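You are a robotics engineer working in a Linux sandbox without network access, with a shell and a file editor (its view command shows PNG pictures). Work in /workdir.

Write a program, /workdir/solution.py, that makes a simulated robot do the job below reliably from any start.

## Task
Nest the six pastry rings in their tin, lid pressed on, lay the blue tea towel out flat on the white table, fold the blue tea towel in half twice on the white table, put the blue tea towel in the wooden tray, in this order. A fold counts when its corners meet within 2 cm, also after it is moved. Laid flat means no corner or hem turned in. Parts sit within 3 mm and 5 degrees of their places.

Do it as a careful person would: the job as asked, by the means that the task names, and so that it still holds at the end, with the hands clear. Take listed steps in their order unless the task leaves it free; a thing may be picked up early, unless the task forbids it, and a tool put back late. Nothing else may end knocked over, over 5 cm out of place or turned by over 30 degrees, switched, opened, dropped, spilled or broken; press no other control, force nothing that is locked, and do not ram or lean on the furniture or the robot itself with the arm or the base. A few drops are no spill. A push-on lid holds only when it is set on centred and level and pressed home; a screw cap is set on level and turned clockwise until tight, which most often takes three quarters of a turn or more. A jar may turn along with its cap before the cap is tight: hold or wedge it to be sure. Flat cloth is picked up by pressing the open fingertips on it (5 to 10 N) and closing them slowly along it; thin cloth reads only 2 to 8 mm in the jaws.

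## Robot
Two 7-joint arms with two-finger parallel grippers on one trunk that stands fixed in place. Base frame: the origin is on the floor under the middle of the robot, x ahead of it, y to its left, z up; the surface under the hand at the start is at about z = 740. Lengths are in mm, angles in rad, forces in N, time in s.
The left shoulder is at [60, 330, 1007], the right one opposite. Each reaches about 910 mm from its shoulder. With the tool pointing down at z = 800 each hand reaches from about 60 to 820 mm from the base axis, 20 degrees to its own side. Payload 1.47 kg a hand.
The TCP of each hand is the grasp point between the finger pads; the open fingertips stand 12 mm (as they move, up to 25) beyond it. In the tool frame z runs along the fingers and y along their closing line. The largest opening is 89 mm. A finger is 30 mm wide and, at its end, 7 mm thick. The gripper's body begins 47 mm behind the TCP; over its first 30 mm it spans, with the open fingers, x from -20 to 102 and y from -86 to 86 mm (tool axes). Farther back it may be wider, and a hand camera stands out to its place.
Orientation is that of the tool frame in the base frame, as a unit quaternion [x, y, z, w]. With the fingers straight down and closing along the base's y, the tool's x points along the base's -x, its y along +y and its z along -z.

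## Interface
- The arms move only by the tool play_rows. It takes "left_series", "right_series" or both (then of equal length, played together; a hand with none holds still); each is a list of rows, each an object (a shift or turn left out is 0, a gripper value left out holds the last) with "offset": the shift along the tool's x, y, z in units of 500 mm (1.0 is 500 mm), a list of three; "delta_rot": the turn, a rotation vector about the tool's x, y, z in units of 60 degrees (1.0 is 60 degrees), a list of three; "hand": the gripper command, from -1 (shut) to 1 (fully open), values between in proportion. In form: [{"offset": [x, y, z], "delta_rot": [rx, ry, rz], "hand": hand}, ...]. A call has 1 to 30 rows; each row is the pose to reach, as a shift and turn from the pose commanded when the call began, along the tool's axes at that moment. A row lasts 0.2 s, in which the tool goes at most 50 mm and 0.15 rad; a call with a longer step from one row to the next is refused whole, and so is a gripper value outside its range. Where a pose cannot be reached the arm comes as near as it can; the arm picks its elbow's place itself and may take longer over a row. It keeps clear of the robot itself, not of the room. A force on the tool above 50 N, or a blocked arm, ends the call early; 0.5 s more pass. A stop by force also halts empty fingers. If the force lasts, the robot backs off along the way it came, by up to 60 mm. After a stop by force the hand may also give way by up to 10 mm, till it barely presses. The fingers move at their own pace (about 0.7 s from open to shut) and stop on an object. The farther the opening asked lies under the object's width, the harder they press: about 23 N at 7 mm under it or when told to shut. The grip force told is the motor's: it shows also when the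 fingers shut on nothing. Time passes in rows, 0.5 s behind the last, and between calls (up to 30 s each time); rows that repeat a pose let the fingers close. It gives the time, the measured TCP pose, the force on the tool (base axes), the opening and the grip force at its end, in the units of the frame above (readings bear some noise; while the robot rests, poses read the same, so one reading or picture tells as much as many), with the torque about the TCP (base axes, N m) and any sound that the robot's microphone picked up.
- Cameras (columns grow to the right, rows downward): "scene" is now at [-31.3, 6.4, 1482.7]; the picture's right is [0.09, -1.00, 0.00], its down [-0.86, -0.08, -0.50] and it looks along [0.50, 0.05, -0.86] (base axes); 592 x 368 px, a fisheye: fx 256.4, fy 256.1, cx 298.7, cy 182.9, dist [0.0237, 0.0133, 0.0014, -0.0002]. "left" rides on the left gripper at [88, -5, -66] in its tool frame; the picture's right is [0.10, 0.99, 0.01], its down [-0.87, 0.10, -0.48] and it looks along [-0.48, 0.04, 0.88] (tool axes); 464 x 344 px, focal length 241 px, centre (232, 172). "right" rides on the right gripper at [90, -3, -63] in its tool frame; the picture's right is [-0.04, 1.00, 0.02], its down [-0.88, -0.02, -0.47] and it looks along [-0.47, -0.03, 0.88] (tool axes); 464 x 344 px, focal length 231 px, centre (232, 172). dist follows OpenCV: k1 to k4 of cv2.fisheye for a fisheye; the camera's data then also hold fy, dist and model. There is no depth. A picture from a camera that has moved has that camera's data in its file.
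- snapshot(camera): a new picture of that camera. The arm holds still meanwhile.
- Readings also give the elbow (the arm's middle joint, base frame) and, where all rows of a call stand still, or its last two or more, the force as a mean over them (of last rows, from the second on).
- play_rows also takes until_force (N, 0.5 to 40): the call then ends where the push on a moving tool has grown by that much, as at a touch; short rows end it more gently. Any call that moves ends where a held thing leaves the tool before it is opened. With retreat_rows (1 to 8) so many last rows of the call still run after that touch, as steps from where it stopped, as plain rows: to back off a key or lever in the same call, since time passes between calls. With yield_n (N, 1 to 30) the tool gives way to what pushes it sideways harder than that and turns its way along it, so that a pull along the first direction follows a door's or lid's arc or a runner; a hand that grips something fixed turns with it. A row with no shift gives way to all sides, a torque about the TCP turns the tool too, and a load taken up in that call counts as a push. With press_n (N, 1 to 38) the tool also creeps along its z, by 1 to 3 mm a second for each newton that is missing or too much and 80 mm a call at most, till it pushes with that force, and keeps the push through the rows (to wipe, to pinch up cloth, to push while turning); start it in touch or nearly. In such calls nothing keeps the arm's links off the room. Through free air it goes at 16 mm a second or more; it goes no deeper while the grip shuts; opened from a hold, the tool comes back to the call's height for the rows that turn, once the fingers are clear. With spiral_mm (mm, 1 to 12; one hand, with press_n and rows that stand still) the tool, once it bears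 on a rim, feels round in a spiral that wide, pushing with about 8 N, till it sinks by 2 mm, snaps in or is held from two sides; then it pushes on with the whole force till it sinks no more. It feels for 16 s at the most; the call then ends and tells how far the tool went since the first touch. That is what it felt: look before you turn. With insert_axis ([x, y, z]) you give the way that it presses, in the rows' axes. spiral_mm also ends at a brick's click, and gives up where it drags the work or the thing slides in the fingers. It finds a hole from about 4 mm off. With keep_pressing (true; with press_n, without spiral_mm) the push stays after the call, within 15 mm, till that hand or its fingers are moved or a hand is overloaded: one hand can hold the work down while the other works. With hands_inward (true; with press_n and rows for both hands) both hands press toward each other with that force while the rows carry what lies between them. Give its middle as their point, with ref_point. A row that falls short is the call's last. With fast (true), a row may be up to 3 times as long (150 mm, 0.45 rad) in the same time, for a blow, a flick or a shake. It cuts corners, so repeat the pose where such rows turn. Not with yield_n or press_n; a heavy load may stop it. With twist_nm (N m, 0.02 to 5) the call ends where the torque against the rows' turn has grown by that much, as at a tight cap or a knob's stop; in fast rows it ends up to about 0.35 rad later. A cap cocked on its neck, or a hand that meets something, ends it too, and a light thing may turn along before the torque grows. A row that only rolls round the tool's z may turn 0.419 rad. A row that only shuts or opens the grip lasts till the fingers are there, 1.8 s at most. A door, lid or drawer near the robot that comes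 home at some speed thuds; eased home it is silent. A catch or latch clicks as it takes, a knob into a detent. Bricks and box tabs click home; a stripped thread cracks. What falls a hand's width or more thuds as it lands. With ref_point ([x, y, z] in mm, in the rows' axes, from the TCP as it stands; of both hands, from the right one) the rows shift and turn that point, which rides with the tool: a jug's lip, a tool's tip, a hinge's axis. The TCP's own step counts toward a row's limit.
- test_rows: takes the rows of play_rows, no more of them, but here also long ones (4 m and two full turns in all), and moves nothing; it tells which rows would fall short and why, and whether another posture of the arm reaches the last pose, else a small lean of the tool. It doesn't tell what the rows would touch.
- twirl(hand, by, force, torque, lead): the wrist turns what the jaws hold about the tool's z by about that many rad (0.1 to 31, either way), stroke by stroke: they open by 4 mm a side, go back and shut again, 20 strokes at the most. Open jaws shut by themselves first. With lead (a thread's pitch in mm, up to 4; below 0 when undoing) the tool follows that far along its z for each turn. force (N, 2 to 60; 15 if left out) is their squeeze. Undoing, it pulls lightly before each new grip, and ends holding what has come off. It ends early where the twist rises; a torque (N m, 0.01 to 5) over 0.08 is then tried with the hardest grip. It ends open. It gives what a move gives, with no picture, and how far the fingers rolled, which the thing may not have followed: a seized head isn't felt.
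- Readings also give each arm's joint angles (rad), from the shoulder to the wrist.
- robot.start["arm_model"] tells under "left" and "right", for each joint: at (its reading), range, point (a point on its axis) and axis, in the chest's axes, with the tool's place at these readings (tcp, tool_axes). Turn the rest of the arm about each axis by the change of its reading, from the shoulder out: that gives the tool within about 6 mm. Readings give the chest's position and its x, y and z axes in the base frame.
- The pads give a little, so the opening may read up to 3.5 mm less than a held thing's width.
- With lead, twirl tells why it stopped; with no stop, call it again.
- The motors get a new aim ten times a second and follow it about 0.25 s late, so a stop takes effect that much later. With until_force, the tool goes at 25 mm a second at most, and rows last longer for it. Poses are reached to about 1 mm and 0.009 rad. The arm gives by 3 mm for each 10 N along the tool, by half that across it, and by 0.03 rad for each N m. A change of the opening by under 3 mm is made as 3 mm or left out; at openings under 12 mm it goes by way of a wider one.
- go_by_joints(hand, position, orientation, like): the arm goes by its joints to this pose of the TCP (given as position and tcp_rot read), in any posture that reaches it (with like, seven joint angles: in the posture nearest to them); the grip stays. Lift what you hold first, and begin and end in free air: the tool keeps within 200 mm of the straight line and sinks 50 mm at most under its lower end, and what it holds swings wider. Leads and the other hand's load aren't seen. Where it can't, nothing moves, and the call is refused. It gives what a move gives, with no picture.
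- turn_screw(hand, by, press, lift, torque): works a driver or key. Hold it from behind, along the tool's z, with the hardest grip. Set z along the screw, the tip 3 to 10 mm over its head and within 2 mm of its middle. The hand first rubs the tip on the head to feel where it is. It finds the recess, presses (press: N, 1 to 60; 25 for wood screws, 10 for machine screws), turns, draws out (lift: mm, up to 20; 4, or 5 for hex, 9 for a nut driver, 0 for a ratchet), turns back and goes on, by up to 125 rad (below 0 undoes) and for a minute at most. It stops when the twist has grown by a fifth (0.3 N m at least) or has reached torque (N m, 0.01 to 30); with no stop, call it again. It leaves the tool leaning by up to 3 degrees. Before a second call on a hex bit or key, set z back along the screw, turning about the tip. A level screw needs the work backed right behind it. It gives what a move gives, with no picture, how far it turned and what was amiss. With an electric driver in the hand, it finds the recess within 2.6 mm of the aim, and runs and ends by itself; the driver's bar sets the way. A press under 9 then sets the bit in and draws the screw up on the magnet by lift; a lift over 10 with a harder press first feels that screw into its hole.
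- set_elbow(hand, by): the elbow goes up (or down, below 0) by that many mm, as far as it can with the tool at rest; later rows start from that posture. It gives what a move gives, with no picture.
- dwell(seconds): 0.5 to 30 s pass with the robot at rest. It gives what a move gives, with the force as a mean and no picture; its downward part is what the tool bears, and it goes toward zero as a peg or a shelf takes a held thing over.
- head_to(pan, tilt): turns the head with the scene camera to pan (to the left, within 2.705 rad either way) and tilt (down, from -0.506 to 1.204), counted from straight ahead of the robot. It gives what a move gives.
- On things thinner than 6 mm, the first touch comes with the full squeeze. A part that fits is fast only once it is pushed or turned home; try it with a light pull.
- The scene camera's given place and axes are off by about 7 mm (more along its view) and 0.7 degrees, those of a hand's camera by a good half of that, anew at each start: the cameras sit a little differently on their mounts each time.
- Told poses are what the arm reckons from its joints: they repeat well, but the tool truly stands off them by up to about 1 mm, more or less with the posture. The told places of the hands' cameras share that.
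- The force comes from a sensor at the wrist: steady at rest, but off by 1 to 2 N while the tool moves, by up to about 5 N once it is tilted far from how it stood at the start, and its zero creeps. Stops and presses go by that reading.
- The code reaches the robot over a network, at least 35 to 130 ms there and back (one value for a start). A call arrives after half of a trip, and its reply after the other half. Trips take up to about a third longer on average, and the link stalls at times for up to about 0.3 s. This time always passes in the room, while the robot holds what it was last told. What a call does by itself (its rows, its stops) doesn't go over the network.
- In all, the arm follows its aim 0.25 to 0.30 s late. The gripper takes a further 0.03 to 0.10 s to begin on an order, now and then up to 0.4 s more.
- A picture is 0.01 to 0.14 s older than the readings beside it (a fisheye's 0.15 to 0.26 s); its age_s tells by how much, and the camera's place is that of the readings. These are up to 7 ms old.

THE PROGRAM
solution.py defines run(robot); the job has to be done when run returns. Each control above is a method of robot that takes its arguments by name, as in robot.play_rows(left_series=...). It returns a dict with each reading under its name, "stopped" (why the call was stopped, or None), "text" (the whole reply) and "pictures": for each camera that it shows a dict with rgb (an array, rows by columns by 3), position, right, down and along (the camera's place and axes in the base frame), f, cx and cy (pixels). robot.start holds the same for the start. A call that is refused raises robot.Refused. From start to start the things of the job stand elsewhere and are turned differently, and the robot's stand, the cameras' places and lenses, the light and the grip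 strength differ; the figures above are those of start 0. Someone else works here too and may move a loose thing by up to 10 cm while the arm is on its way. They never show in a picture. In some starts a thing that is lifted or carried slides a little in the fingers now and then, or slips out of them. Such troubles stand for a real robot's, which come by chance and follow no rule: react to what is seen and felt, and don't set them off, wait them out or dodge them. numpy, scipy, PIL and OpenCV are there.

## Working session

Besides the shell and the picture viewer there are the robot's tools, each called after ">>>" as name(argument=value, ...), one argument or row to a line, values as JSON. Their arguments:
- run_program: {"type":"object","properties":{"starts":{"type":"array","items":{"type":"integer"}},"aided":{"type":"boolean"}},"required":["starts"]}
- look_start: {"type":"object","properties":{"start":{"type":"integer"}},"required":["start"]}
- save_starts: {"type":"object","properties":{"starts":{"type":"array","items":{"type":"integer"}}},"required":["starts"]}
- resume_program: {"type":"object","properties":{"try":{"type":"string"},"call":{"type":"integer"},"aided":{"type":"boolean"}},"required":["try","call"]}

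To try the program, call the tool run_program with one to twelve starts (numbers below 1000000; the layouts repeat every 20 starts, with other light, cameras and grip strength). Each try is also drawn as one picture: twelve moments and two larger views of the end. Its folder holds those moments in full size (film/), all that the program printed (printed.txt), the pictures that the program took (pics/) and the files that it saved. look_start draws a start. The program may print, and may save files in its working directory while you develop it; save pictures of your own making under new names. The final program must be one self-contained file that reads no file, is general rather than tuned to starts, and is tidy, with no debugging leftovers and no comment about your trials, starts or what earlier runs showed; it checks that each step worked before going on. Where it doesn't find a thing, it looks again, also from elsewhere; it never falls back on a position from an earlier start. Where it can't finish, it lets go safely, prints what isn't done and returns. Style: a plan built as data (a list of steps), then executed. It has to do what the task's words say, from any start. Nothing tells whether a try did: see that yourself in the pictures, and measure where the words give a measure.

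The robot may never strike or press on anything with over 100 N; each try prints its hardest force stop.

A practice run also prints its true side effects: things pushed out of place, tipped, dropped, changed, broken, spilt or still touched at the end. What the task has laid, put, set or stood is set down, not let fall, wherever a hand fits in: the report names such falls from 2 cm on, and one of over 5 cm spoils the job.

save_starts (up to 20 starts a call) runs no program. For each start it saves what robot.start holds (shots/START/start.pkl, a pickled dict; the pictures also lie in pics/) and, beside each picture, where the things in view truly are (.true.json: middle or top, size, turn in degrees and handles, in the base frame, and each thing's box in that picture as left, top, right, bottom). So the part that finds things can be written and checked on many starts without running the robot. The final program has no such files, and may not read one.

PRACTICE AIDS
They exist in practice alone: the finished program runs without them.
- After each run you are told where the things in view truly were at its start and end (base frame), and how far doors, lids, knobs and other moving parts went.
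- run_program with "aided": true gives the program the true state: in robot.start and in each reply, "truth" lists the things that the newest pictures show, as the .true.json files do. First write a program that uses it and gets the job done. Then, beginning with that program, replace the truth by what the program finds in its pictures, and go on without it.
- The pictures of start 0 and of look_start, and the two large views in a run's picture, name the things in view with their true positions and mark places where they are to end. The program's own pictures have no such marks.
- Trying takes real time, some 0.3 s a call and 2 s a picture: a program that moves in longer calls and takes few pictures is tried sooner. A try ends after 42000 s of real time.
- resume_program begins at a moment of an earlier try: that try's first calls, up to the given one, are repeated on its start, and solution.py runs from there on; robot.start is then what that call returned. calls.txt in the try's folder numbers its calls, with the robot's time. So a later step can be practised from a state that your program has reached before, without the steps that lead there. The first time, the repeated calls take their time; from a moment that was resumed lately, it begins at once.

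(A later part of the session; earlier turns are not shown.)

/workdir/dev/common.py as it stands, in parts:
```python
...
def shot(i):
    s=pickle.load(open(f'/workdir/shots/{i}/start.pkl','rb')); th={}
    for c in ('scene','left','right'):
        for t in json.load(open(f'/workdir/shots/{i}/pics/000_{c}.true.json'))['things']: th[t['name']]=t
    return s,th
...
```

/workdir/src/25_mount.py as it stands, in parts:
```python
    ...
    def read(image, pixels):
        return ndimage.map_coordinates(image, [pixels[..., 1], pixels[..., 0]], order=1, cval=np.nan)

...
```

```bash
cd /workdir; ls; ls src dev runs; cat src/*.py
```

```text
dev
pics
runs
shots
solution.py
src
start0
view
dev:
base0.py
base1.py
common.py
geo.py
mont.py
overview.py
pm.py
t_cal.py
t_cal2.py
t_coarse.py
t_mount.py

runs:
002_start0
003_start0
003_start11
003_start17
004_start13
004_start8

src:
00_head.py
10_geometry.py
20_view.py
25_mount.py
30_circles.py
"""Nest six pastry rings in their tin, close it, then spread, fold and put away a tea towel.

Lengths are in mm, angles in rad and forces in N; places are in the robot's base frame.
"""
from dataclasses import dataclass

import cv2
import numpy as np
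from scipy import ndimage, optimize, signal
from scipy.spatial.transform import Rotation

HANDS = ("left", "right")
SIDE = {"left": 1, "right": -1}
OTHER = {"left": "right", "right": "left"}
SHOULDER = {hand: np.array([60.0, 330.0 * SIDE[hand]]) for hand in HANDS}
REACH = 680.0  # from the shoulder, seen from above, with the tool pointing down
OPEN = 89.0
FINGER_WIDTH = 30.0
FINGER_THICKNESS = 7.0
ROUGH_TABLE_Z = 740.0

RING_NAMES = ("largest", "large", "medium", "small", "very small", "smallest")
RING_RADII = (29.5, 25.7, 21.9, 18.1, 14.3, 10.5)
RING_HEIGHT = 30.0
WALL = 1.6
TIN_RADIUS = 35.0
TIN_HEIGHT = 38.0
TIN_FLOOR = 4.0
LID_RADIUS = 38.0
LID_HEIGHT = 12.0
KNOB_RADIUS = 11.0
KNOB_TOP = 28.0


class Stuck(Exception):
    """A step cannot be finished."""


# ---------------------------------------------------------------- geometry


def unit(vector):
    return np.asarray(vector, float) / (np.linalg.norm(vector) + 1e-12)


def distance(a, b):
    return float(np.linalg.norm(np.subtract(a, b)))


def heading(angle):
    return np.stack([np.cos(angle), np.sin(angle)], axis=-1)


def bearing(vector):
    return float(np.arctan2(vector[1], vector[0]))


def wrap(angle, period=2 * np.pi):
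    return (angle + period / 2) % period - period / 2


def at(xy, z):
    """Points of the plane, raised to the height z."""
    xy = np.asarray(xy, float)[..., :2]
    return np.concatenate([xy, np.broadcast_to(z, xy.shape[:-1])[..., None]], axis=-1)


def turn(vector):
    return Rotation.from_rotvec(vector).as_matrix()


def turn_vector(matrix):
    return Rotation.from_matrix(matrix).as_rotvec()


def tool_axes(yaw, pitch=0.0):
    """Fingers down, camera behind them looking toward yaw; pitch swings the fingers forward."""
    return turn([0, 0, yaw]) @ turn([0, -pitch, 0]) @ np.diag([-1.0, 1.0, -1.0])


def fingertip(opening):
    """How far the fingertips stand beyond the TCP: they swing on links of 55 mm."""
    return float(np.sqrt(55.0 ** 2 - (opening / 2 - 9.0) ** 2) - 30.0)


class Grid:
    """A patch of a level plane as an array: rows run along x, columns along y."""

    def __init__(self, low, high, cell):
        self.low = np.asarray(low, float)[:2]
        self.cell = cell
        self.shape = tuple(np.round((np.asarray(high)[:2] - self.low) / cell).astype(int) + 1)
        self.xy = self.place(np.moveaxis(np.indices(self.shape), 0, -1))

    @classmethod
    def around(cls, centre, half, cell):
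        centre = np.asarray(centre, float)[:2]
        return cls(centre - half, centre + half, cell)

    def place(self, index):
        return self.low + np.asarray(index) * self.cell

    def index(self, xy):
        return (np.asarray(xy)[..., :2] - self.low) / self.cell

    def sample(self, values, xy):
        index = np.moveaxis(np.atleast_2d(self.index(xy)), -1, 0)
        return ndimage.map_coordinates(values.astype(np.float32), index, order=1)


# ---------------------------------------------------------------- pictures


class View:
    """A picture with its camera; `error` is the mount's shift and turn in the camera's axes."""

    def __init__(self, picture, error=None):
        self.picture = picture
        self.rgb = picture["rgb"].astype(np.float32)
        self.usable = np.ones(self.rgb.shape[:2], np.float32)
        self.correct(np.zeros(6) if error is None else error)

    def correct(self, error):
        told = np.array([self.picture[axis] for axis in ("right", "down", "along")], float)
        self.position = np.asarray(self.picture["position"], float) + error[:3] @ told
        self.axes = turn(error[3:]) @ told

    def project(self, points):
        picture = self.picture
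        x, y, z = np.moveaxis((points - self.position) @ self.axes.T, -1, 0)
        if picture.get("model") == "fisheye":
            off_axis = np.hypot(x, y) + 1e-9
            angle = np.arctan2(off_axis, z)
            scale = angle * np.polyval([*picture["dist"][::-1], 1.0], angle ** 2) / off_axis
        else:
            scale = 1.0 / np.maximum(z, 1.0)
        return np.stack([picture["cx"] + picture["f"] * scale * x,
                         picture["cy"] + picture.get("fy", picture["f"]) * scale * y], axis=-1)

    def rays(self, pixels):
        picture = self.picture
        focal = [picture["f"], picture.get("fy", picture["f"])]
        flat = (np.asarray(pixels, float) - [picture["cx"], picture["cy"]]) / focal
        if picture.get("model") == "fisheye":
            angle = bent = np.linalg.norm(flat, axis=-1, keepdims=True) + 1e-9
            for _ in range(6):
                angle = bent / np.polyval([*picture["dist"][::-1], 1.0], angle ** 2)
            flat = flat * np.tan(np.minimum(angle, 1.5)) / bent
        rays = at(flat, 1.0) @ self.axes
        return rays / np.linalg.norm(rays, axis=-1, keepdims=True)

    def on_plane(self, pixels, z):
        rays = self.rays(pixels)
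        return self.position[:2] + rays[..., :2] * (z - self.position[2]) / rays[..., 2:]

    def sample(self, points, image=None):
        """Colours at a two-dimensional array of points, and which of them are in plain view."""
        pixels = self.project(points).astype(np.float32)
        values = cv2.remap(self.rgb if image is None else image, pixels, None, cv2.INTER_CUBIC,
                           borderMode=cv2.BORDER_REPLICATE)
        return values, cv2.remap(self.usable, pixels, None, cv2.INTER_LINEAR) > 0.99

    def hide_gripper(self, tcp, axes, opening, margin):
        inner, tip = opening / 2, fingertip(opening)
        boxes = [((-15, 15), (inner, inner + 8), (-40, tip)),
                 ((-16, 16), (inner, inner + 13), (-40, tip - 11)),
                 ((-20, 20), (inner, inner + 36), (-70, tip - 50)),
                 ((-20, 22), (0, 86), (-70, -44))]
        for xs, ys, zs in boxes:
            spans = [(low - margin, high + margin) for low, high in (xs, ys, zs)]
            corners = np.stack(np.meshgrid(*spans), axis=-1).reshape(-1, 3)
            for side in (1, -1):
                pixels = self.project(tcp + (corners * [1, side, 1]) @ axes.T)
                cv2.fillConvexPoly(self.usable, cv2.convexHull(pixels.astype(np.int32)), 0)


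def brightness(colours):
    return np.log(np.maximum(colours.mean(axis=-1), 0) + 25.0)


def circle_scores(view, grid, z, radii):
    """For each radius, a map of how well the picture's edges follow a level circle there."""
    colours, seen = view.sample(at(grid.xy, z))
    pixel = (view.position[2] - z) / view.picture["f"]
    light = ndimage.gaussian_filter(brightness(colours), 0.6 * pixel / grid.cell)
    along_x, along_y = np.gradient(light)
    slope = along_x + 1j * along_y
    grain = 2.5 * np.median(np.abs(slope[seen])) if seen.any() else 1.0
    edges = (slope ** 2 / (np.abs(slope) ** 2 + grain ** 2 + 1e-9) * seen).astype(np.complex64)
    half = int(max(radii) / grid.cell) + 6
    span = np.arange(-half, half + 1) * grid.cell
    offset = span[:, None] + 1j * span[None, :]
    scores = []
    for radius in radii:
        weight = np.exp(-0.5 * ((np.abs(offset) - radius) / np.hypot(0.5, 0.6 * pixel)) ** 2)
        kernel = (weight / weight.sum() * np.exp(-2j * np.angle(offset))).astype(np.complex64)
        scores.append(signal.fftconvolve(edges, kernel, mode="same").real)
    return np.array(scores)


# ---------------------------------------------------------------- how the hand cameras sit

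# A finger's outline as its camera sees it: two ends of each edge and the way out of the finger,
# in tool axes, counted from the middle of the pad's tip.
FINGER_OUTLINE = (
    ((15.6, 3.0, -0.5), (15.6, 6.0, -0.5), (1, 0, 1)),
    ((10.0, 0.0, 0.1), (-10.0, 0.0, 0.1), (0, -1, 1)),
    ((-14.15, 0.0, -5.0), (-14.15, 0.0, -30.0), (-1, -1, 0)),
    ((15.9, 7.0, -3.0), (15.9, 7.0, -11.0), (1, 1, 0)),
    ((8.1, 13.75, -20.0), (8.1, 13.75, -35.0), (1, 1, 0)),
)
MOUNT_SPREAD = np.array([2.5, 2.5, 7.0, 0.005, 0.005, 0.005])


def finger_outline(opening):
    """Points on both fingers' outlines, and for each a point along the edge and one outside."""
    triples = []
    for side in (1, -1):
        for start, end, outward in FINGER_OUTLINE:
            along = unit(np.subtract(end, start))
            for point in np.linspace(start, end, 8) + [0, opening / 2, fingertip(opening)]:
                triples.append(np.array([point, point + along, point + outward]) * [1, side, 1])
    return np.array(triples)


def outline_in_picture(view, outline):
    pixels, along, outside = np.moveaxis(view.project(outline), 1, 0)
    normals = (along - pixels)[:, ::-1] * [1, -1]
    normals /= np.linalg.norm(normals, axis=1, keepdims=True)
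    return pixels, normals * np.sign(((outside - pixels) * normals).sum(axis=1, keepdims=True))


def fit_mount(view, tcp, axes, opening):
    """The mount error that lays the fingers' known outline on the picture, and the share that fits."""
    outline = tcp + finger_outline(opening) @ axes.T
    grey = view.rgb.mean(axis=-1)

    def read(image, pixels):
        return ndimage.map_coordinates(image, [pixels[..., 1], pixels[..., 0]], order=1, cval=np.nan)

    def contrast(error):
        view.correct(error)
        pixels, normals = outline_in_picture(view, outline)
        return np.nansum(np.tanh(2 * (read(light, pixels + 2.5 * normals) - read(light, pixels - 2.5 * normals))))

    light = ndimage.gaussian_filter(brightness(view.rgb), 1.5)
    shifts = np.mgrid[-10:11:1.5, -10:11:1.5, -21:22:3.5].reshape(3, -1).T
    error = max((np.r_[shift, 0, 0, 0] for shift in shifts), key=contrast)
    for reach in (4.0, 3.0, 3.0):
        view.correct(error)
        pixels, normals = outline_in_picture(view, outline)
        steps = np.linspace(-reach, reach, 41)
        rise = np.gradient(read(grey, pixels[:, None] + normals[:, None] * steps[:, None]), axis=1)
        seen = np.isfinite(rise).all(axis=1)
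        weight = np.maximum(np.nan_to_num(rise), 0) ** 2 + 1e-9
        edges = pixels + normals * ((weight @ steps) / weight.sum(axis=1))[:, None]

        def misfit(values):
            view.correct(values)
            gaps = ((view.project(outline[:, 0]) - edges) * normals).sum(axis=1)
            return np.r_[gaps[seen], 0.5 * values / MOUNT_SPREAD]

        fit = optimize.least_squares(misfit, error, x_scale=MOUNT_SPREAD, loss="soft_l1", f_scale=0.7)
        error = fit.x
    return error, float(np.mean(np.abs(fit.fun[:-6]) < 0.8))


# ---------------------------------------------------------------- round things in pictures


@dataclass
class Rim:
    """The top edge of a ring or of the tin, as one picture shows it."""
    centre: np.ndarray
    radius: float
    score: float


def tube_scores(view, grid, foot, top, radii):
    """Like circle_scores, for an upright tube: its rim and its foot both count."""
    radii = np.asarray(radii)
    rims = circle_scores(view, grid, top, radii - WALL / 2)
    feet = circle_scores(view, grid, foot, radii - 0.75 * WALL)
    return rims + 0.6 * ndimage.maximum_filter(feet, (1, 3, 3))


def radial_edges(view, centre, z, radius):
    """Edge strength across a circle: one row for each direction, one column for each offset."""
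    directions = heading(np.linspace(0, 2 * np.pi, 144, endpoint=False))
    offsets = np.linspace(-5, 5, 101)
    points = centre + directions[:, None] * (radius + offsets)[None, :, None]
    colours, seen = view.sample(at(points, z))
    slope = ndimage.gaussian_filter(np.log(np.maximum(colours, 0) + 25), (1.5, 2.5, 0),
                                    order=(0, 1, 0), mode=("wrap", "nearest", "nearest"))
    strength = np.linalg.norm(slope, axis=-1)
    strength /= strength.max(axis=1, keepdims=True) + 3 * np.median(strength) + 1e-9
    return directions, offsets, strength ** 0.7 * seen.all(axis=1, keepdims=True)


def sharpen_rim(view, centre, z, radius, free_radius=False, wall=WALL):
    """Centre and outer radius of a rim, to a fraction of a pixel."""
    directions, offsets, strength = radial_edges(view, centre, z, radius)
    rows = np.arange(len(directions))

    def cost(change):
        outer = directions @ change[:2] + (change[2] if free_radius else 0.0)
        columns = [np.interp(edge, offsets, np.arange(len(offsets))) for edge in (outer, outer - wall)]
        return -sum(ndimage.map_coordinates(strength, [rows, c], order=1).mean() for c in columns)

    simplex = np.vstack([np.zeros(3), 0.6 * np.eye(3)])
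    change = optimize.minimize(cost, np.zeros(3), method="Nelder-Mead",
                               options={"initial_simplex": simplex, "xatol": 0.02}).x
    return centre + change[:2], radius + (change[2] if free_radius else 0.0)


def find_tube(view, near, search, foot, top, radii, free_radius=False):
    """The clearest upright tube with one of these radii within `search` of a place."""
    grid = Grid.around(near, search + max(radii) + 6, 0.5)
    scores = tube_scores(view, grid, foot, top, radii)
    scores[:, np.linalg.norm(grid.xy - near, axis=-1) > search] = 0
    size, *index = np.unravel_index(scores.argmax(), scores.shape)
    centre, radius = sharpen_rim(view, grid.place(index), top, radii[size], free_radius)
    return Rim(centre, radius, float(scores.max()))
```

```bash
cd /workdir; cat dev/base1.py; cat dev/common.py; cat dev/pm.py; cat dev/mont.py; tail -n +$(($(wc -l < dev/base1.py)+1)) solution.py
```

```text
import time, pickle
import numpy as np, cv2
from scipy.spatial.transform import Rotation as Rot
LOG=open('log.txt','w')
def log(*a): print(*a,file=LOG,flush=True)
def down(yaw=0.0):
    return Rot.from_euler('z', yaw).as_matrix() @ np.diag([-1.0, 1.0, -1.0])
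def tip(w): return 12+np.sqrt(55**2-(w/2-9.035)**2)-42.04
class Rig:
    def __init__(s, robot):
        s.robot = robot; s.now = robot.start; s.n = 0; s.truth = {}; s.t0=time.time()
        s.take(robot.start); s.cmd={h:(s.pos(h),s.rot(h)) for h in ('left','right')}
    def take(s, r):
        if 'left_position' in r: s.now = r
        for t in (r.get('truth') or []): s.truth[t['name']] = t
        return r
    def pos(s, h): return np.array(s.now[h + '_position'], float)
    def rot(s, h): return Rot.from_quat(s.now[h + '_tcp_rot']).as_matrix()
    def force(s, h): return np.array(s.now[h + '_contact_force'], float)
    def width(s, h): return s.now[h + '_gripper_width']
    def snap(s, cam, tag=''):
        r = s.take(s.robot.snapshot(camera=cam))
        p = r['pictures'][cam]
        s.n += 1
        pickle.dump(dict(pic=p, truth=r.get('truth'), now={k: v for k, v in s.now.items() if k not in ('pictures',)}), open(f'snap_{s.n:03d}_{cam}_{tag}.pkl', 'wb'))
        return p
    def rows(s, h, poses, grip=None):
        p0, R0 = s.cmd[h]
        out = []
        for p, R in poses:
            row = dict(offset=(R0.T @ (p - p0) / 500).tolist(), delta_rot=(Rot.from_matrix(R0.T @ R).as_rotvec() / (np.pi / 3)).tolist())
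            if grip is not None: row['hand'] = float(np.clip(grip / 44.5 - 1, -1, 1))
            out.append(row)
        return out
    def move(s, goals, step=45, turn=0.14, hold=0, grip=None, **kw):
        n = 1; G = {}
        for h, (p, R) in goals.items():
            p0, R0 = s.cmd[h]
            p = p0 if p is None else np.array(p, float); R = R0 if R is None else R
            v = Rot.from_matrix(R0.T @ R).as_rotvec()
            n = max(n, int(np.ceil(np.linalg.norm(p - p0) / step)), int(np.ceil(np.linalg.norm(v) / turn)))
            G[h] = p0, R0, p, v
        P = {h: [(p0 + (p - p0) * min(1, k / n), R0 @ Rot.from_rotvec(v * min(1, k / n)).as_matrix()) for k in range(1, n + 1 + hold)] for h, (p0, R0, p, v) in G.items()}
        return s.play(P, grip, **kw)
    def play(s, P, grip=None, **kw):
        n = len(next(iter(P.values())))
        for i in range(0, n, 30):
            t=time.time()
            r = s.take(s.robot.play_rows(**{h + '_series': s.rows(h, P[h][i:i + 30], grip) for h in P}, **kw))
            for h in P: s.cmd[h]=(s.pos(h),s.rot(h)) if r['stopped'] or 'press_n' in kw or 'out of reach' in r['text'] else P[h][min(n,i+30)-1]
            log('play', n, kw or '', 't=%.1f real %.1f' % (r['time'], time.time()-t), (r['stopped'] or '')[:70], 'REACH' if 'out of reach' in r['text'] else '', [(h[0], np.round(s.pos(h)-P[h][min(n,i+30)-1][0],1).tolist(), np.round(Rot.from_matrix(s.rot(h)@P[h][-1][1].T).as_rotvec()*1000).tolist(), r[h + '_contact_force'], r[h + '_gripper_width'], r[h+'_grasp_force']) for h in P])
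            if r['stopped']: break
        return r
    def go(s, h, p=None, R=None, **kw): return s.move({h: (p, R)}, **kw)
    def grip(s, h, w): return s.go(h, grip=w)
import sys,glob,pickle,json,time
for _f in sorted(glob.glob('/workdir/src/*.py')): exec(compile(open(_f).read(),_f,'exec'))
def shot(i):
    s=pickle.load(open(f'/workdir/shots/{i}/start.pkl','rb')); th={}
    for c in ('scene','left','right'):
        for t in json.load(open(f'/workdir/shots/{i}/pics/000_{c}.true.json'))['things']: th[t['name']]=t
    return s,th
def load(f):
    d=pickle.load(open(f,'rb')); return d['pic'],{t['name']:t for t in d['truth'] or []},d['now']
def show(ims,cols,out='/workdir/view/a.png',sc=1,labels=None,flip=True):
    o=[]
    for k,im in enumerate(ims):
        im=np.clip(im,0,255).astype(np.uint8)
        if im.ndim==2: im=np.dstack([im]*3)
        if flip: im=im[::-1,::-1]
        im=cv2.resize(np.ascontiguousarray(im[:,:,::-1]),None,fx=sc,fy=sc,interpolation=cv2.INTER_AREA if sc<1 else cv2.INTER_CUBIC)
        if labels is not None: cv2.putText(im,str(labels[k]),(4,14),0,0.45,(0,255,255),1)
        o.append(im)
    H=max(i.shape[0] for i in o);W=max(i.shape[1] for i in o)
    o=[cv2.copyMakeBorder(i,0,H-i.shape[0],0,W-i.shape[1],0) for i in o]
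    while len(o)%cols: o.append(np.zeros_like(o[0]))
    cv2.imwrite(out,np.vstack([np.hstack(o[j:j+cols]) for j in range(0,len(o),cols)]))
import sys, cv2, numpy as np, pickle
# usage: pm.py out scale cols pkl-files...
out,sc,cols=sys.argv[1],float(sys.argv[2]),int(sys.argv[3])
ims=[]
for f in sys.argv[4:]:
    im=pickle.load(open(f,'rb'))['pic']['rgb'][:,:,::-1]; im=cv2.resize(im,None,fx=sc,fy=sc,interpolation=cv2.INTER_CUBIC if sc>1 else cv2.INTER_AREA)
    cv2.putText(im,f.split('/')[-1][5:-4],(4,14),0,0.45,(0,255,255),1); ims.append(im)
H=max(i.shape[0] for i in ims);W=max(i.shape[1] for i in ims)
ims=[cv2.copyMakeBorder(i,0,H-i.shape[0],0,W-i.shape[1],0) for i in ims]
while len(ims)%cols: ims.append(np.zeros_like(ims[0]))
cv2.imwrite(out,np.vstack([np.hstack(ims[j:j+cols]) for j in range(0,len(ims),cols)]))
import sys, cv2, numpy as np
# usage: mont.py out scale cols files...
out,sc,cols=sys.argv[1],float(sys.argv[2]),int(sys.argv[3])
ims=[]
for f in sys.argv[4:]:
    im=cv2.imread(f); im=cv2.resize(im,None,fx=sc,fy=sc,interpolation=cv2.INTER_CUBIC if sc>1 else cv2.INTER_AREA)
    cv2.putText(im,f.split('/')[-1][:-4],(4,14),0,0.45,(0,255,255),1); ims.append(im)
H=max(i.shape[0] for i in ims);W=max(i.shape[1] for i in ims)
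ims=[cv2.copyMakeBorder(i,0,H-i.shape[0],0,W-i.shape[1],0) for i in ims]
while len(ims)%cols: ims.append(np.zeros_like(ims[0]))
cv2.imwrite(out,np.vstack([np.hstack(ims[j:j+cols]) for j in range(0,len(ims),cols)]))
NAMES=['largest','large','medium','small','very small','smallest']
DIA=[59,51.4,43.8,36.2,28.6,21]
def run(robot):
    g = Rig(robot)
    Z=g.truth['ring tin']['foot_top_z'][0]
    g.move({'left':([330,330,1000],down(0.5)),'right':([300,-400,1050],down(0))},hold=1)
    for nm,d in zip(NAMES,DIA):
        name=nm+' pastry ring'
        T=lambda tag:log('   ',tag,nm,g.truth[name]['centre'],g.truth[name]['tilt'])
        c=np.array(g.truth[name]['centre'][:2]); R=down(0.5)
        if np.linalg.norm(c-[60,330])>690: continue
        g.go('left',[*(c-R[:2,0]*20),Z+110],R,hold=2,grip=0 if d>30 else d+12); g.snap('left','hover'); T('start')
        c=np.array(g.truth[name]['centre'][:2])
        g.go('left',[*c,Z+62],R,hold=2)
        if d>30:
            r=g.go('left',[*c,Z+30-11+25],R,step=4,until_force=4)
            if not r['stopped']:
                w=2*(np.sqrt((d/2-1.6)**2-15**2)-7); log('expect',w)
                g.grip('left',w+10); g.snap('left','inside'); T('gripped')
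                g.go('left',[*c,Z+85],R,step=20); T('lifted'); g.snap('left','insidelift')
                g.go('left',[*c,Z+50],R,step=20); T('lower')
                g.go('left',[*c,Z+30-12+25],R,step=2,until_force=3); T('down')
                g.grip('left',0); T('released')
            g.go('left',[*c,Z+70],R,hold=1); T('up')
        for D,drop in ((11,16),(6,6),(4,4),(7,11)):
            c=np.array(g.truth[name]['centre'][:2])
            g.go('left',[*c,Z+62],R,hold=2,grip=d+10)
            g.go('left',[*c,Z+30-D+tip(d)],R,step=10,hold=1)
            g.grip('left',d-8)
            g.go('left',[*c,Z+30-D+tip(d)+drop],R,step=10,hold=1); T('before %d'%drop)
            g.grip('left',d+4); T('after')
        g.go('left',[*c,Z+110],R)
```

```bash
cd /workdir; cat > dev/t1.py <<'E'
exec(open('/workdir/dev/common.py').read())
for i in range(20):
    s,th=shot(i)
    if i==0:
        for k,v in th.items(): print(k,v)
    t=[v for k,v in th.items() if 'towel' in k][0]
    print(i,{k:v for k,v in t.items() if k not in('name','box')})
E
python3 dev/t1.py | cut -c1-700
```

```text
smallest pastry ring {'name': 'smallest pastry ring', 'centre': [458.0, 148.0, 755.0], 'size': [21.0, 21.0, 30.0], 'yaw': -138.0, 'tilt': 0, 'foot_top_z': [740.0, 770.0], 'box': [406, 83, 436, 102]}
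very small pastry ring {'name': 'very small pastry ring', 'centre': [397.0, -103.0, 755.0], 'size': [29.0, 29.0, 30.0], 'yaw': -126.0, 'tilt': 0, 'foot_top_z': [740.0, 770.0], 'box': [234, 39, 256, 64]}
small pastry ring {'name': 'small pastry ring', 'centre': [386.0, 46.0, 755.0], 'size': [36.0, 36.0, 30.0], 'yaw': -3.0, 'tilt': 0, 'foot_top_z': [740.0, 770.0], 'box': [340, 19, 380, 52]}
medium pastry ring {'name': 'medium pastry ring', 'centre': [412.0, 328.0, 755.0], 'size': [44.0, 44.0, 30.0], 'yaw': 118.0, 'tilt': 0, 'foot_top_z': [740.0, 770.0]}
large pastry ring {'name': 'large pastry ring', 'centre': [631.0, 111.0, 755.0], 'size': [51.0, 51.0, 30.0], 'yaw': 9.0, 'tilt': 0, 'foot_top_z': [740.0, 770.0], 'box': [347, 177, 385, 210]}
largest pastry ring {'name': 'largest pastry ring', 'centre': [502.0, -196.0, 755.0], 'size': [59.0, 59.0, 30.0], 'yaw': -89.0, 'tilt': 0, 'foot_top_z': [740.0, 770.0], 'box': [164, 108, 206, 150]}
tin lid {'name': 'tin lid', 'centre': [428.0, 243.0, 754.0], 'size': [76.0, 76.0, 28.0], 'yaw': -159.0, 'tilt': 0, 'foot_top_z': [740.0, 768.0], 'box': [458, 61, 464, 90]}
blue tea towel {'name': 'blue tea towel', 'centre': [645.0, -49.0, 764.0], 'corners': [[529.0, -144.0, 756.0], [677.0, -131.0, 744.0], [737.0, 48.0, 757.0], [599.0, 39.0, 764.0]], 'top_z': 822.0, 'own_corners': [[736.0, 48.0, 741.0], [753.0, -44.0, 741.0], [528.0, -127.0, 741.0], [679.0, -43.0, 780.0]], 'lies_open': 0.19, 'box': [216, 140, 330, 247]}
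white table {'name': 'white table', 'top': [662.0, 359.0, 740.0], 'size': [1650.0, 675.0], 'yaw': -84.0}
linen tray {'name': 'linen tray', 'top': [658.0, -350.0, 746.0], 'size': [214.0, 284.0], 'yaw': -75.0}
ring tin {'name': 'ring tin', 'centre': [581.0, 253.0, 759.0], 'size': [70.0, 70.0, 38.0], 'yaw': -68.0, 'tilt': 0, 'foot_top_z': [740.0, 778.0], 'box': [429, 144, 464, 192]}
wooden tray {'name': 'wooden tray', 'centre': [658.0, -350.0, 755.0], 'size': [230.0, 300.0, 30.0], 'yaw': -75.0, 'tilt': 0, 'foot_top_z': [740.0, 770.0], 'box': [6, 119, 199, 278]}
green t-shirt {'name': 'green t-shirt', 'centre': [535.0, 528.0, 768.0], 'corners': [[444.0, 433.0, 744.0], [603.0, 429.0, 757.0], [598.0, 630.0, 755.0], [496.0, 619.0, 783.0]], 'top_z': 820.0, 'own_corners': [[592.0, 475.0, 742.0], [501.0, 503.0, 741.0], [592.0, 593.0, 741.0], [580.0, 549.0, 777.0]], 'lies_open': 0.22, 'neck': [569.0, 556.0, 769.0]}
0 {'centre': [645.0, -49.0, 764.0], 'corners': [[529.0, -144.0, 756.0], [677.0, -131.0, 744.0], [737.0, 48.0, 757.0], [599.0, 39.0, 764.0]], 'top_z': 822.0, 'own_corners': [[736.0, 48.0, 741.0], [753.0, -44.0, 741.0], [528.0, -127.0, 741.0], [679.0, -43.0, 780.0]], 'lies_open': 0.19}
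1 {'centre': [469.0, -25.0, 771.0], 'corners': [[360.0, -112.0, 763.0], [419.0, -145.0, 759.0], [576.0, -19.0, 748.0], [569.0, 70.0, 763.0]], 'top_z': 822.0, 'own_corners': [[562.0, 70.0, 749.0], [576.0, -19.0, 748.0], [366.0, -115.0, 748.0], [527.0, 20.0, 790.0]], 'lies_open': 0.18}
2 {'centre': [603.0, -53.0, 762.0], 'corners': [[503.0, -129.0, 750.0], [560.0, -177.0, 745.0], [690.0, 29.0, 754.0], [560.0, 43.0, 740.0]], 'top_z': 809.0, 'own_corners': [[682.0, 31.0, 740.0], [683.0, -52.0, 749.0], [509.0, -133.0, 736.0], [683.0, -56.0, 748.0]], 'lies_open': 0.16}
3 {'centre': [574.0, -76.0, 758.0], 'corners': [[457.0, -170.0, 736.0], [540.0, -224.0, 744.0], [674.0, 3.0, 736.0], [606.0, 31.0, 748.0]], 'top_z': 800.0, 'own_corners': [[654.0, 28.0, 736.0], [672.0, -65.0, 748.0], [457.0, -170.0, 736.0], [617.0, -34.0, 781.0]], 'lies_open': 0.2}
4 {'centre': [626.0, -13.0, 772.0], 'corners': [[541.0, 46.0, 761.0], [550.0, -140.0, 763.0], [727.0, 6.0, 757.0], [722.0, 89.0, 764.0]], 'top_z': 824.0, 'own_corners': [[722.0, 89.0, 764.0], [734.0, 17.0, 748.0], [530.0, -90.0, 748.0], [664.0, -1.0, 791.0]], 'lies_open': 0.18}
5 {'centre': [604.0, -164.0, 761.0], 'corners': [[481.0, -225.0, 738.0], [561.0, -287.0, 762.0], [711.0, -116.0, 738.0], [697.0, -70.0, 754.0]], 'top_z': 810.0, 'own_corners': [[694.0, -71.0, 738.0], [698.0, -166.0, 738.0], [481.0, -225.0, 738.0], [682.0, -138.0, 770.0]], 'lies_open': 0.18}
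6 {'centre': [559.0, -82.0, 757.0], 'corners': [[433.0, -84.0, 743.0], [522.0, -230.0, 747.0], [672.0, -48.0, 750.0], [662.0, 38.0, 746.0]], 'top_z': 796.0, 'own_corners': [[662.0, 38.0, 746.0], [672.0, -48.0, 750.0], [463.0, -189.0, 740.0], [492.0, -92.0, 765.0]], 'lies_open': 0.23}
7 {'centre': [638.0, -27.0, 761.0], 'corners': [[568.0, 44.0, 744.0], [535.0, -127.0, 741.0], [748.0, -14.0, 743.0], [726.0, 79.0, 753.0]], 'top_z': 812.0, 'own_corners': [[717.0, 69.0, 738.0], [748.0, -14.0, 743.0], [527.0, -114.0, 738.0], [668.0, 11.0, 780.0]], 'lies_open': 0.19}
8 {'centre': [499.0, -67.0, 759.0], 'corners': [[382.0, -146.0, 735.0], [449.0, -168.0, 766.0], [614.0, 8.0, 740.0], [463.0, 21.0, 741.0]], 'top_z': 811.0, 'own_corners': [[614.0, 8.0, 740.0], [578.0, -75.0, 742.0], [382.0, -146.0, 735.0], [582.0, -14.0, 783.0]], 'lies_open': 0.16}
9 {'centre': [527.0, -137.0, 764.0], 'corners': [[383.0, -193.0, 737.0], [514.0, -207.0, 806.0], [649.0, -104.0, 752.0], [514.0, -40.0, 751.0]], 'top_z': 821.0, 'own_corners': [[640.0, -86.0, 738.0], [617.0, -177.0, 737.0], [383.0, -193.0, 737.0], [574.0, -164.0, 752.0]], 'lies_open': 0.16}
10 {'centre': [555.0, -281.0, 761.0], 'corners': [[447.0, -386.0, 742.0], [507.0, -414.0, 785.0], [658.0, -176.0, 752.0], [588.0, -173.0, 751.0]], 'top_z': 804.0, 'own_corners': [[648.0, -175.0, 740.0], [645.0, -254.0, 767.0], [447.0, -386.0, 742.0], [611.0, -255.0, 777.0]], 'lies_open': 0.19}
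11 {'centre': [547.0, -86.0, 761.0], 'corners': [[446.0, -185.0, 742.0], [496.0, -248.0, 750.0], [657.0, -62.0, 742.0], [629.0, 32.0, 743.0]], 'top_z': 807.0, 'own_corners': [[629.0, 32.0, 743.0], [657.0, -62.0, 742.0], [446.0, -185.0, 742.0], [561.0, -93.0, 800.0]], 'lies_open': 0.2}
12 {'centre': [641.0, -216.0, 768.0], 'corners': [[585.0, -125.0, 770.0], [528.0, -345.0, 761.0], [746.0, -209.0, 760.0], [739.0, -103.0, 767.0]], 'top_z': 811.0, 'own_corners': [[739.0, -103.0, 767.0], [744.0, -202.0, 747.0], [547.0, -325.0, 747.0], [575.0, -144.0, 773.0]], 'lies_open': 0.23}
13 {'centre': [574.0, -89.0, 768.0], 'corners': [[456.0, -151.0, 741.0], [532.0, -211.0, 760.0], [675.0, -40.0, 753.0], [662.0, -9.0, 765.0]], 'top_z': 815.0, 'own_corners': [[648.0, -17.0, 741.0], [668.0, -96.0, 741.0], [456.0, -151.0, 741.0], [653.0, -42.0, 798.0]], 'lies_open': 0.17}
14 {'centre': [631.0, -141.0, 768.0], 'corners': [[508.0, -216.0, 743.0], [552.0, -266.0, 745.0], [743.0, -110.0, 743.0], [744.0, -58.0, 758.0]], 'top_z': 812.0, 'own_corners': [[736.0, -59.0, 743.0], [730.0, -157.0, 748.0], [519.0, -228.0, 743.0], [692.0, -119.0, 793.0]], 'lies_open': 0.18}
15 {'centre': [544.0, -58.0, 772.0], 'corners': [[440.0, -174.0, 750.0], [544.0, -196.0, 765.0], [627.0, 44.0, 763.0], [484.0, 13.0, 751.0]], 'top_z': 815.0, 'own_corners': [[619.0, 41.0, 750.0], [642.0, -49.0, 752.0], [440.0, -174.0, 750.0], [608.0, -10.0, 805.0]], 'lies_open': 0.19}
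16 {'centre': [582.0, -134.0, 756.0], 'corners': [[477.0, -227.0, 731.0], [563.0, -268.0, 740.0], [682.0, -65.0, 731.0], [672.0, -34.0, 732.0]], 'top_z': 801.0, 'own_corners': [[672.0, -34.0, 732.0], [681.0, -128.0, 731.0], [477.0, -227.0, 731.0], [640.0, -70.0, 792.0]], 'lies_open': 0.18}
17 {'centre': [578.0, -27.0, 755.0], 'corners': [[473.0, -144.0, 736.0], [569.0, -168.0, 772.0], [684.0, 87.0, 757.0], [487.0, 33.0, 738.0]], 'top_z': 795.0, 'own_corners': [[684.0, 87.0, 757.0], [681.0, 0.0, 734.0], [485.0, -156.0, 734.0], [623.0, 24.0, 785.0]], 'lies_open': 0.2}
18 {'centre': [511.0, 3.0, 760.0], 'corners': [[400.0, -78.0, 737.0], [489.0, -126.0, 760.0], [609.0, 68.0, 737.0], [587.0, 112.0, 752.0]], 'top_z': 809.0, 'own_corners': [[584.0, 110.0, 737.0], [604.0, 17.0, 737.0], [400.0, -78.0, 737.0], [583.0, 41.0, 769.0]], 'lies_open': 0.18}
19 {'centre': [544.0, -111.0, 774.0], 'corners': [[429.0, -186.0, 750.0], [515.0, -238.0, 774.0], [646.0, -51.0, 750.0], [626.0, -6.0, 766.0]], 'top_z': 822.0, 'own_corners': [[624.0, -8.0, 750.0], [639.0, -102.0, 750.0], [429.0, -186.0, 750.0], [619.0, -77.0, 782.0]], 'lies_open': 0.18}
```

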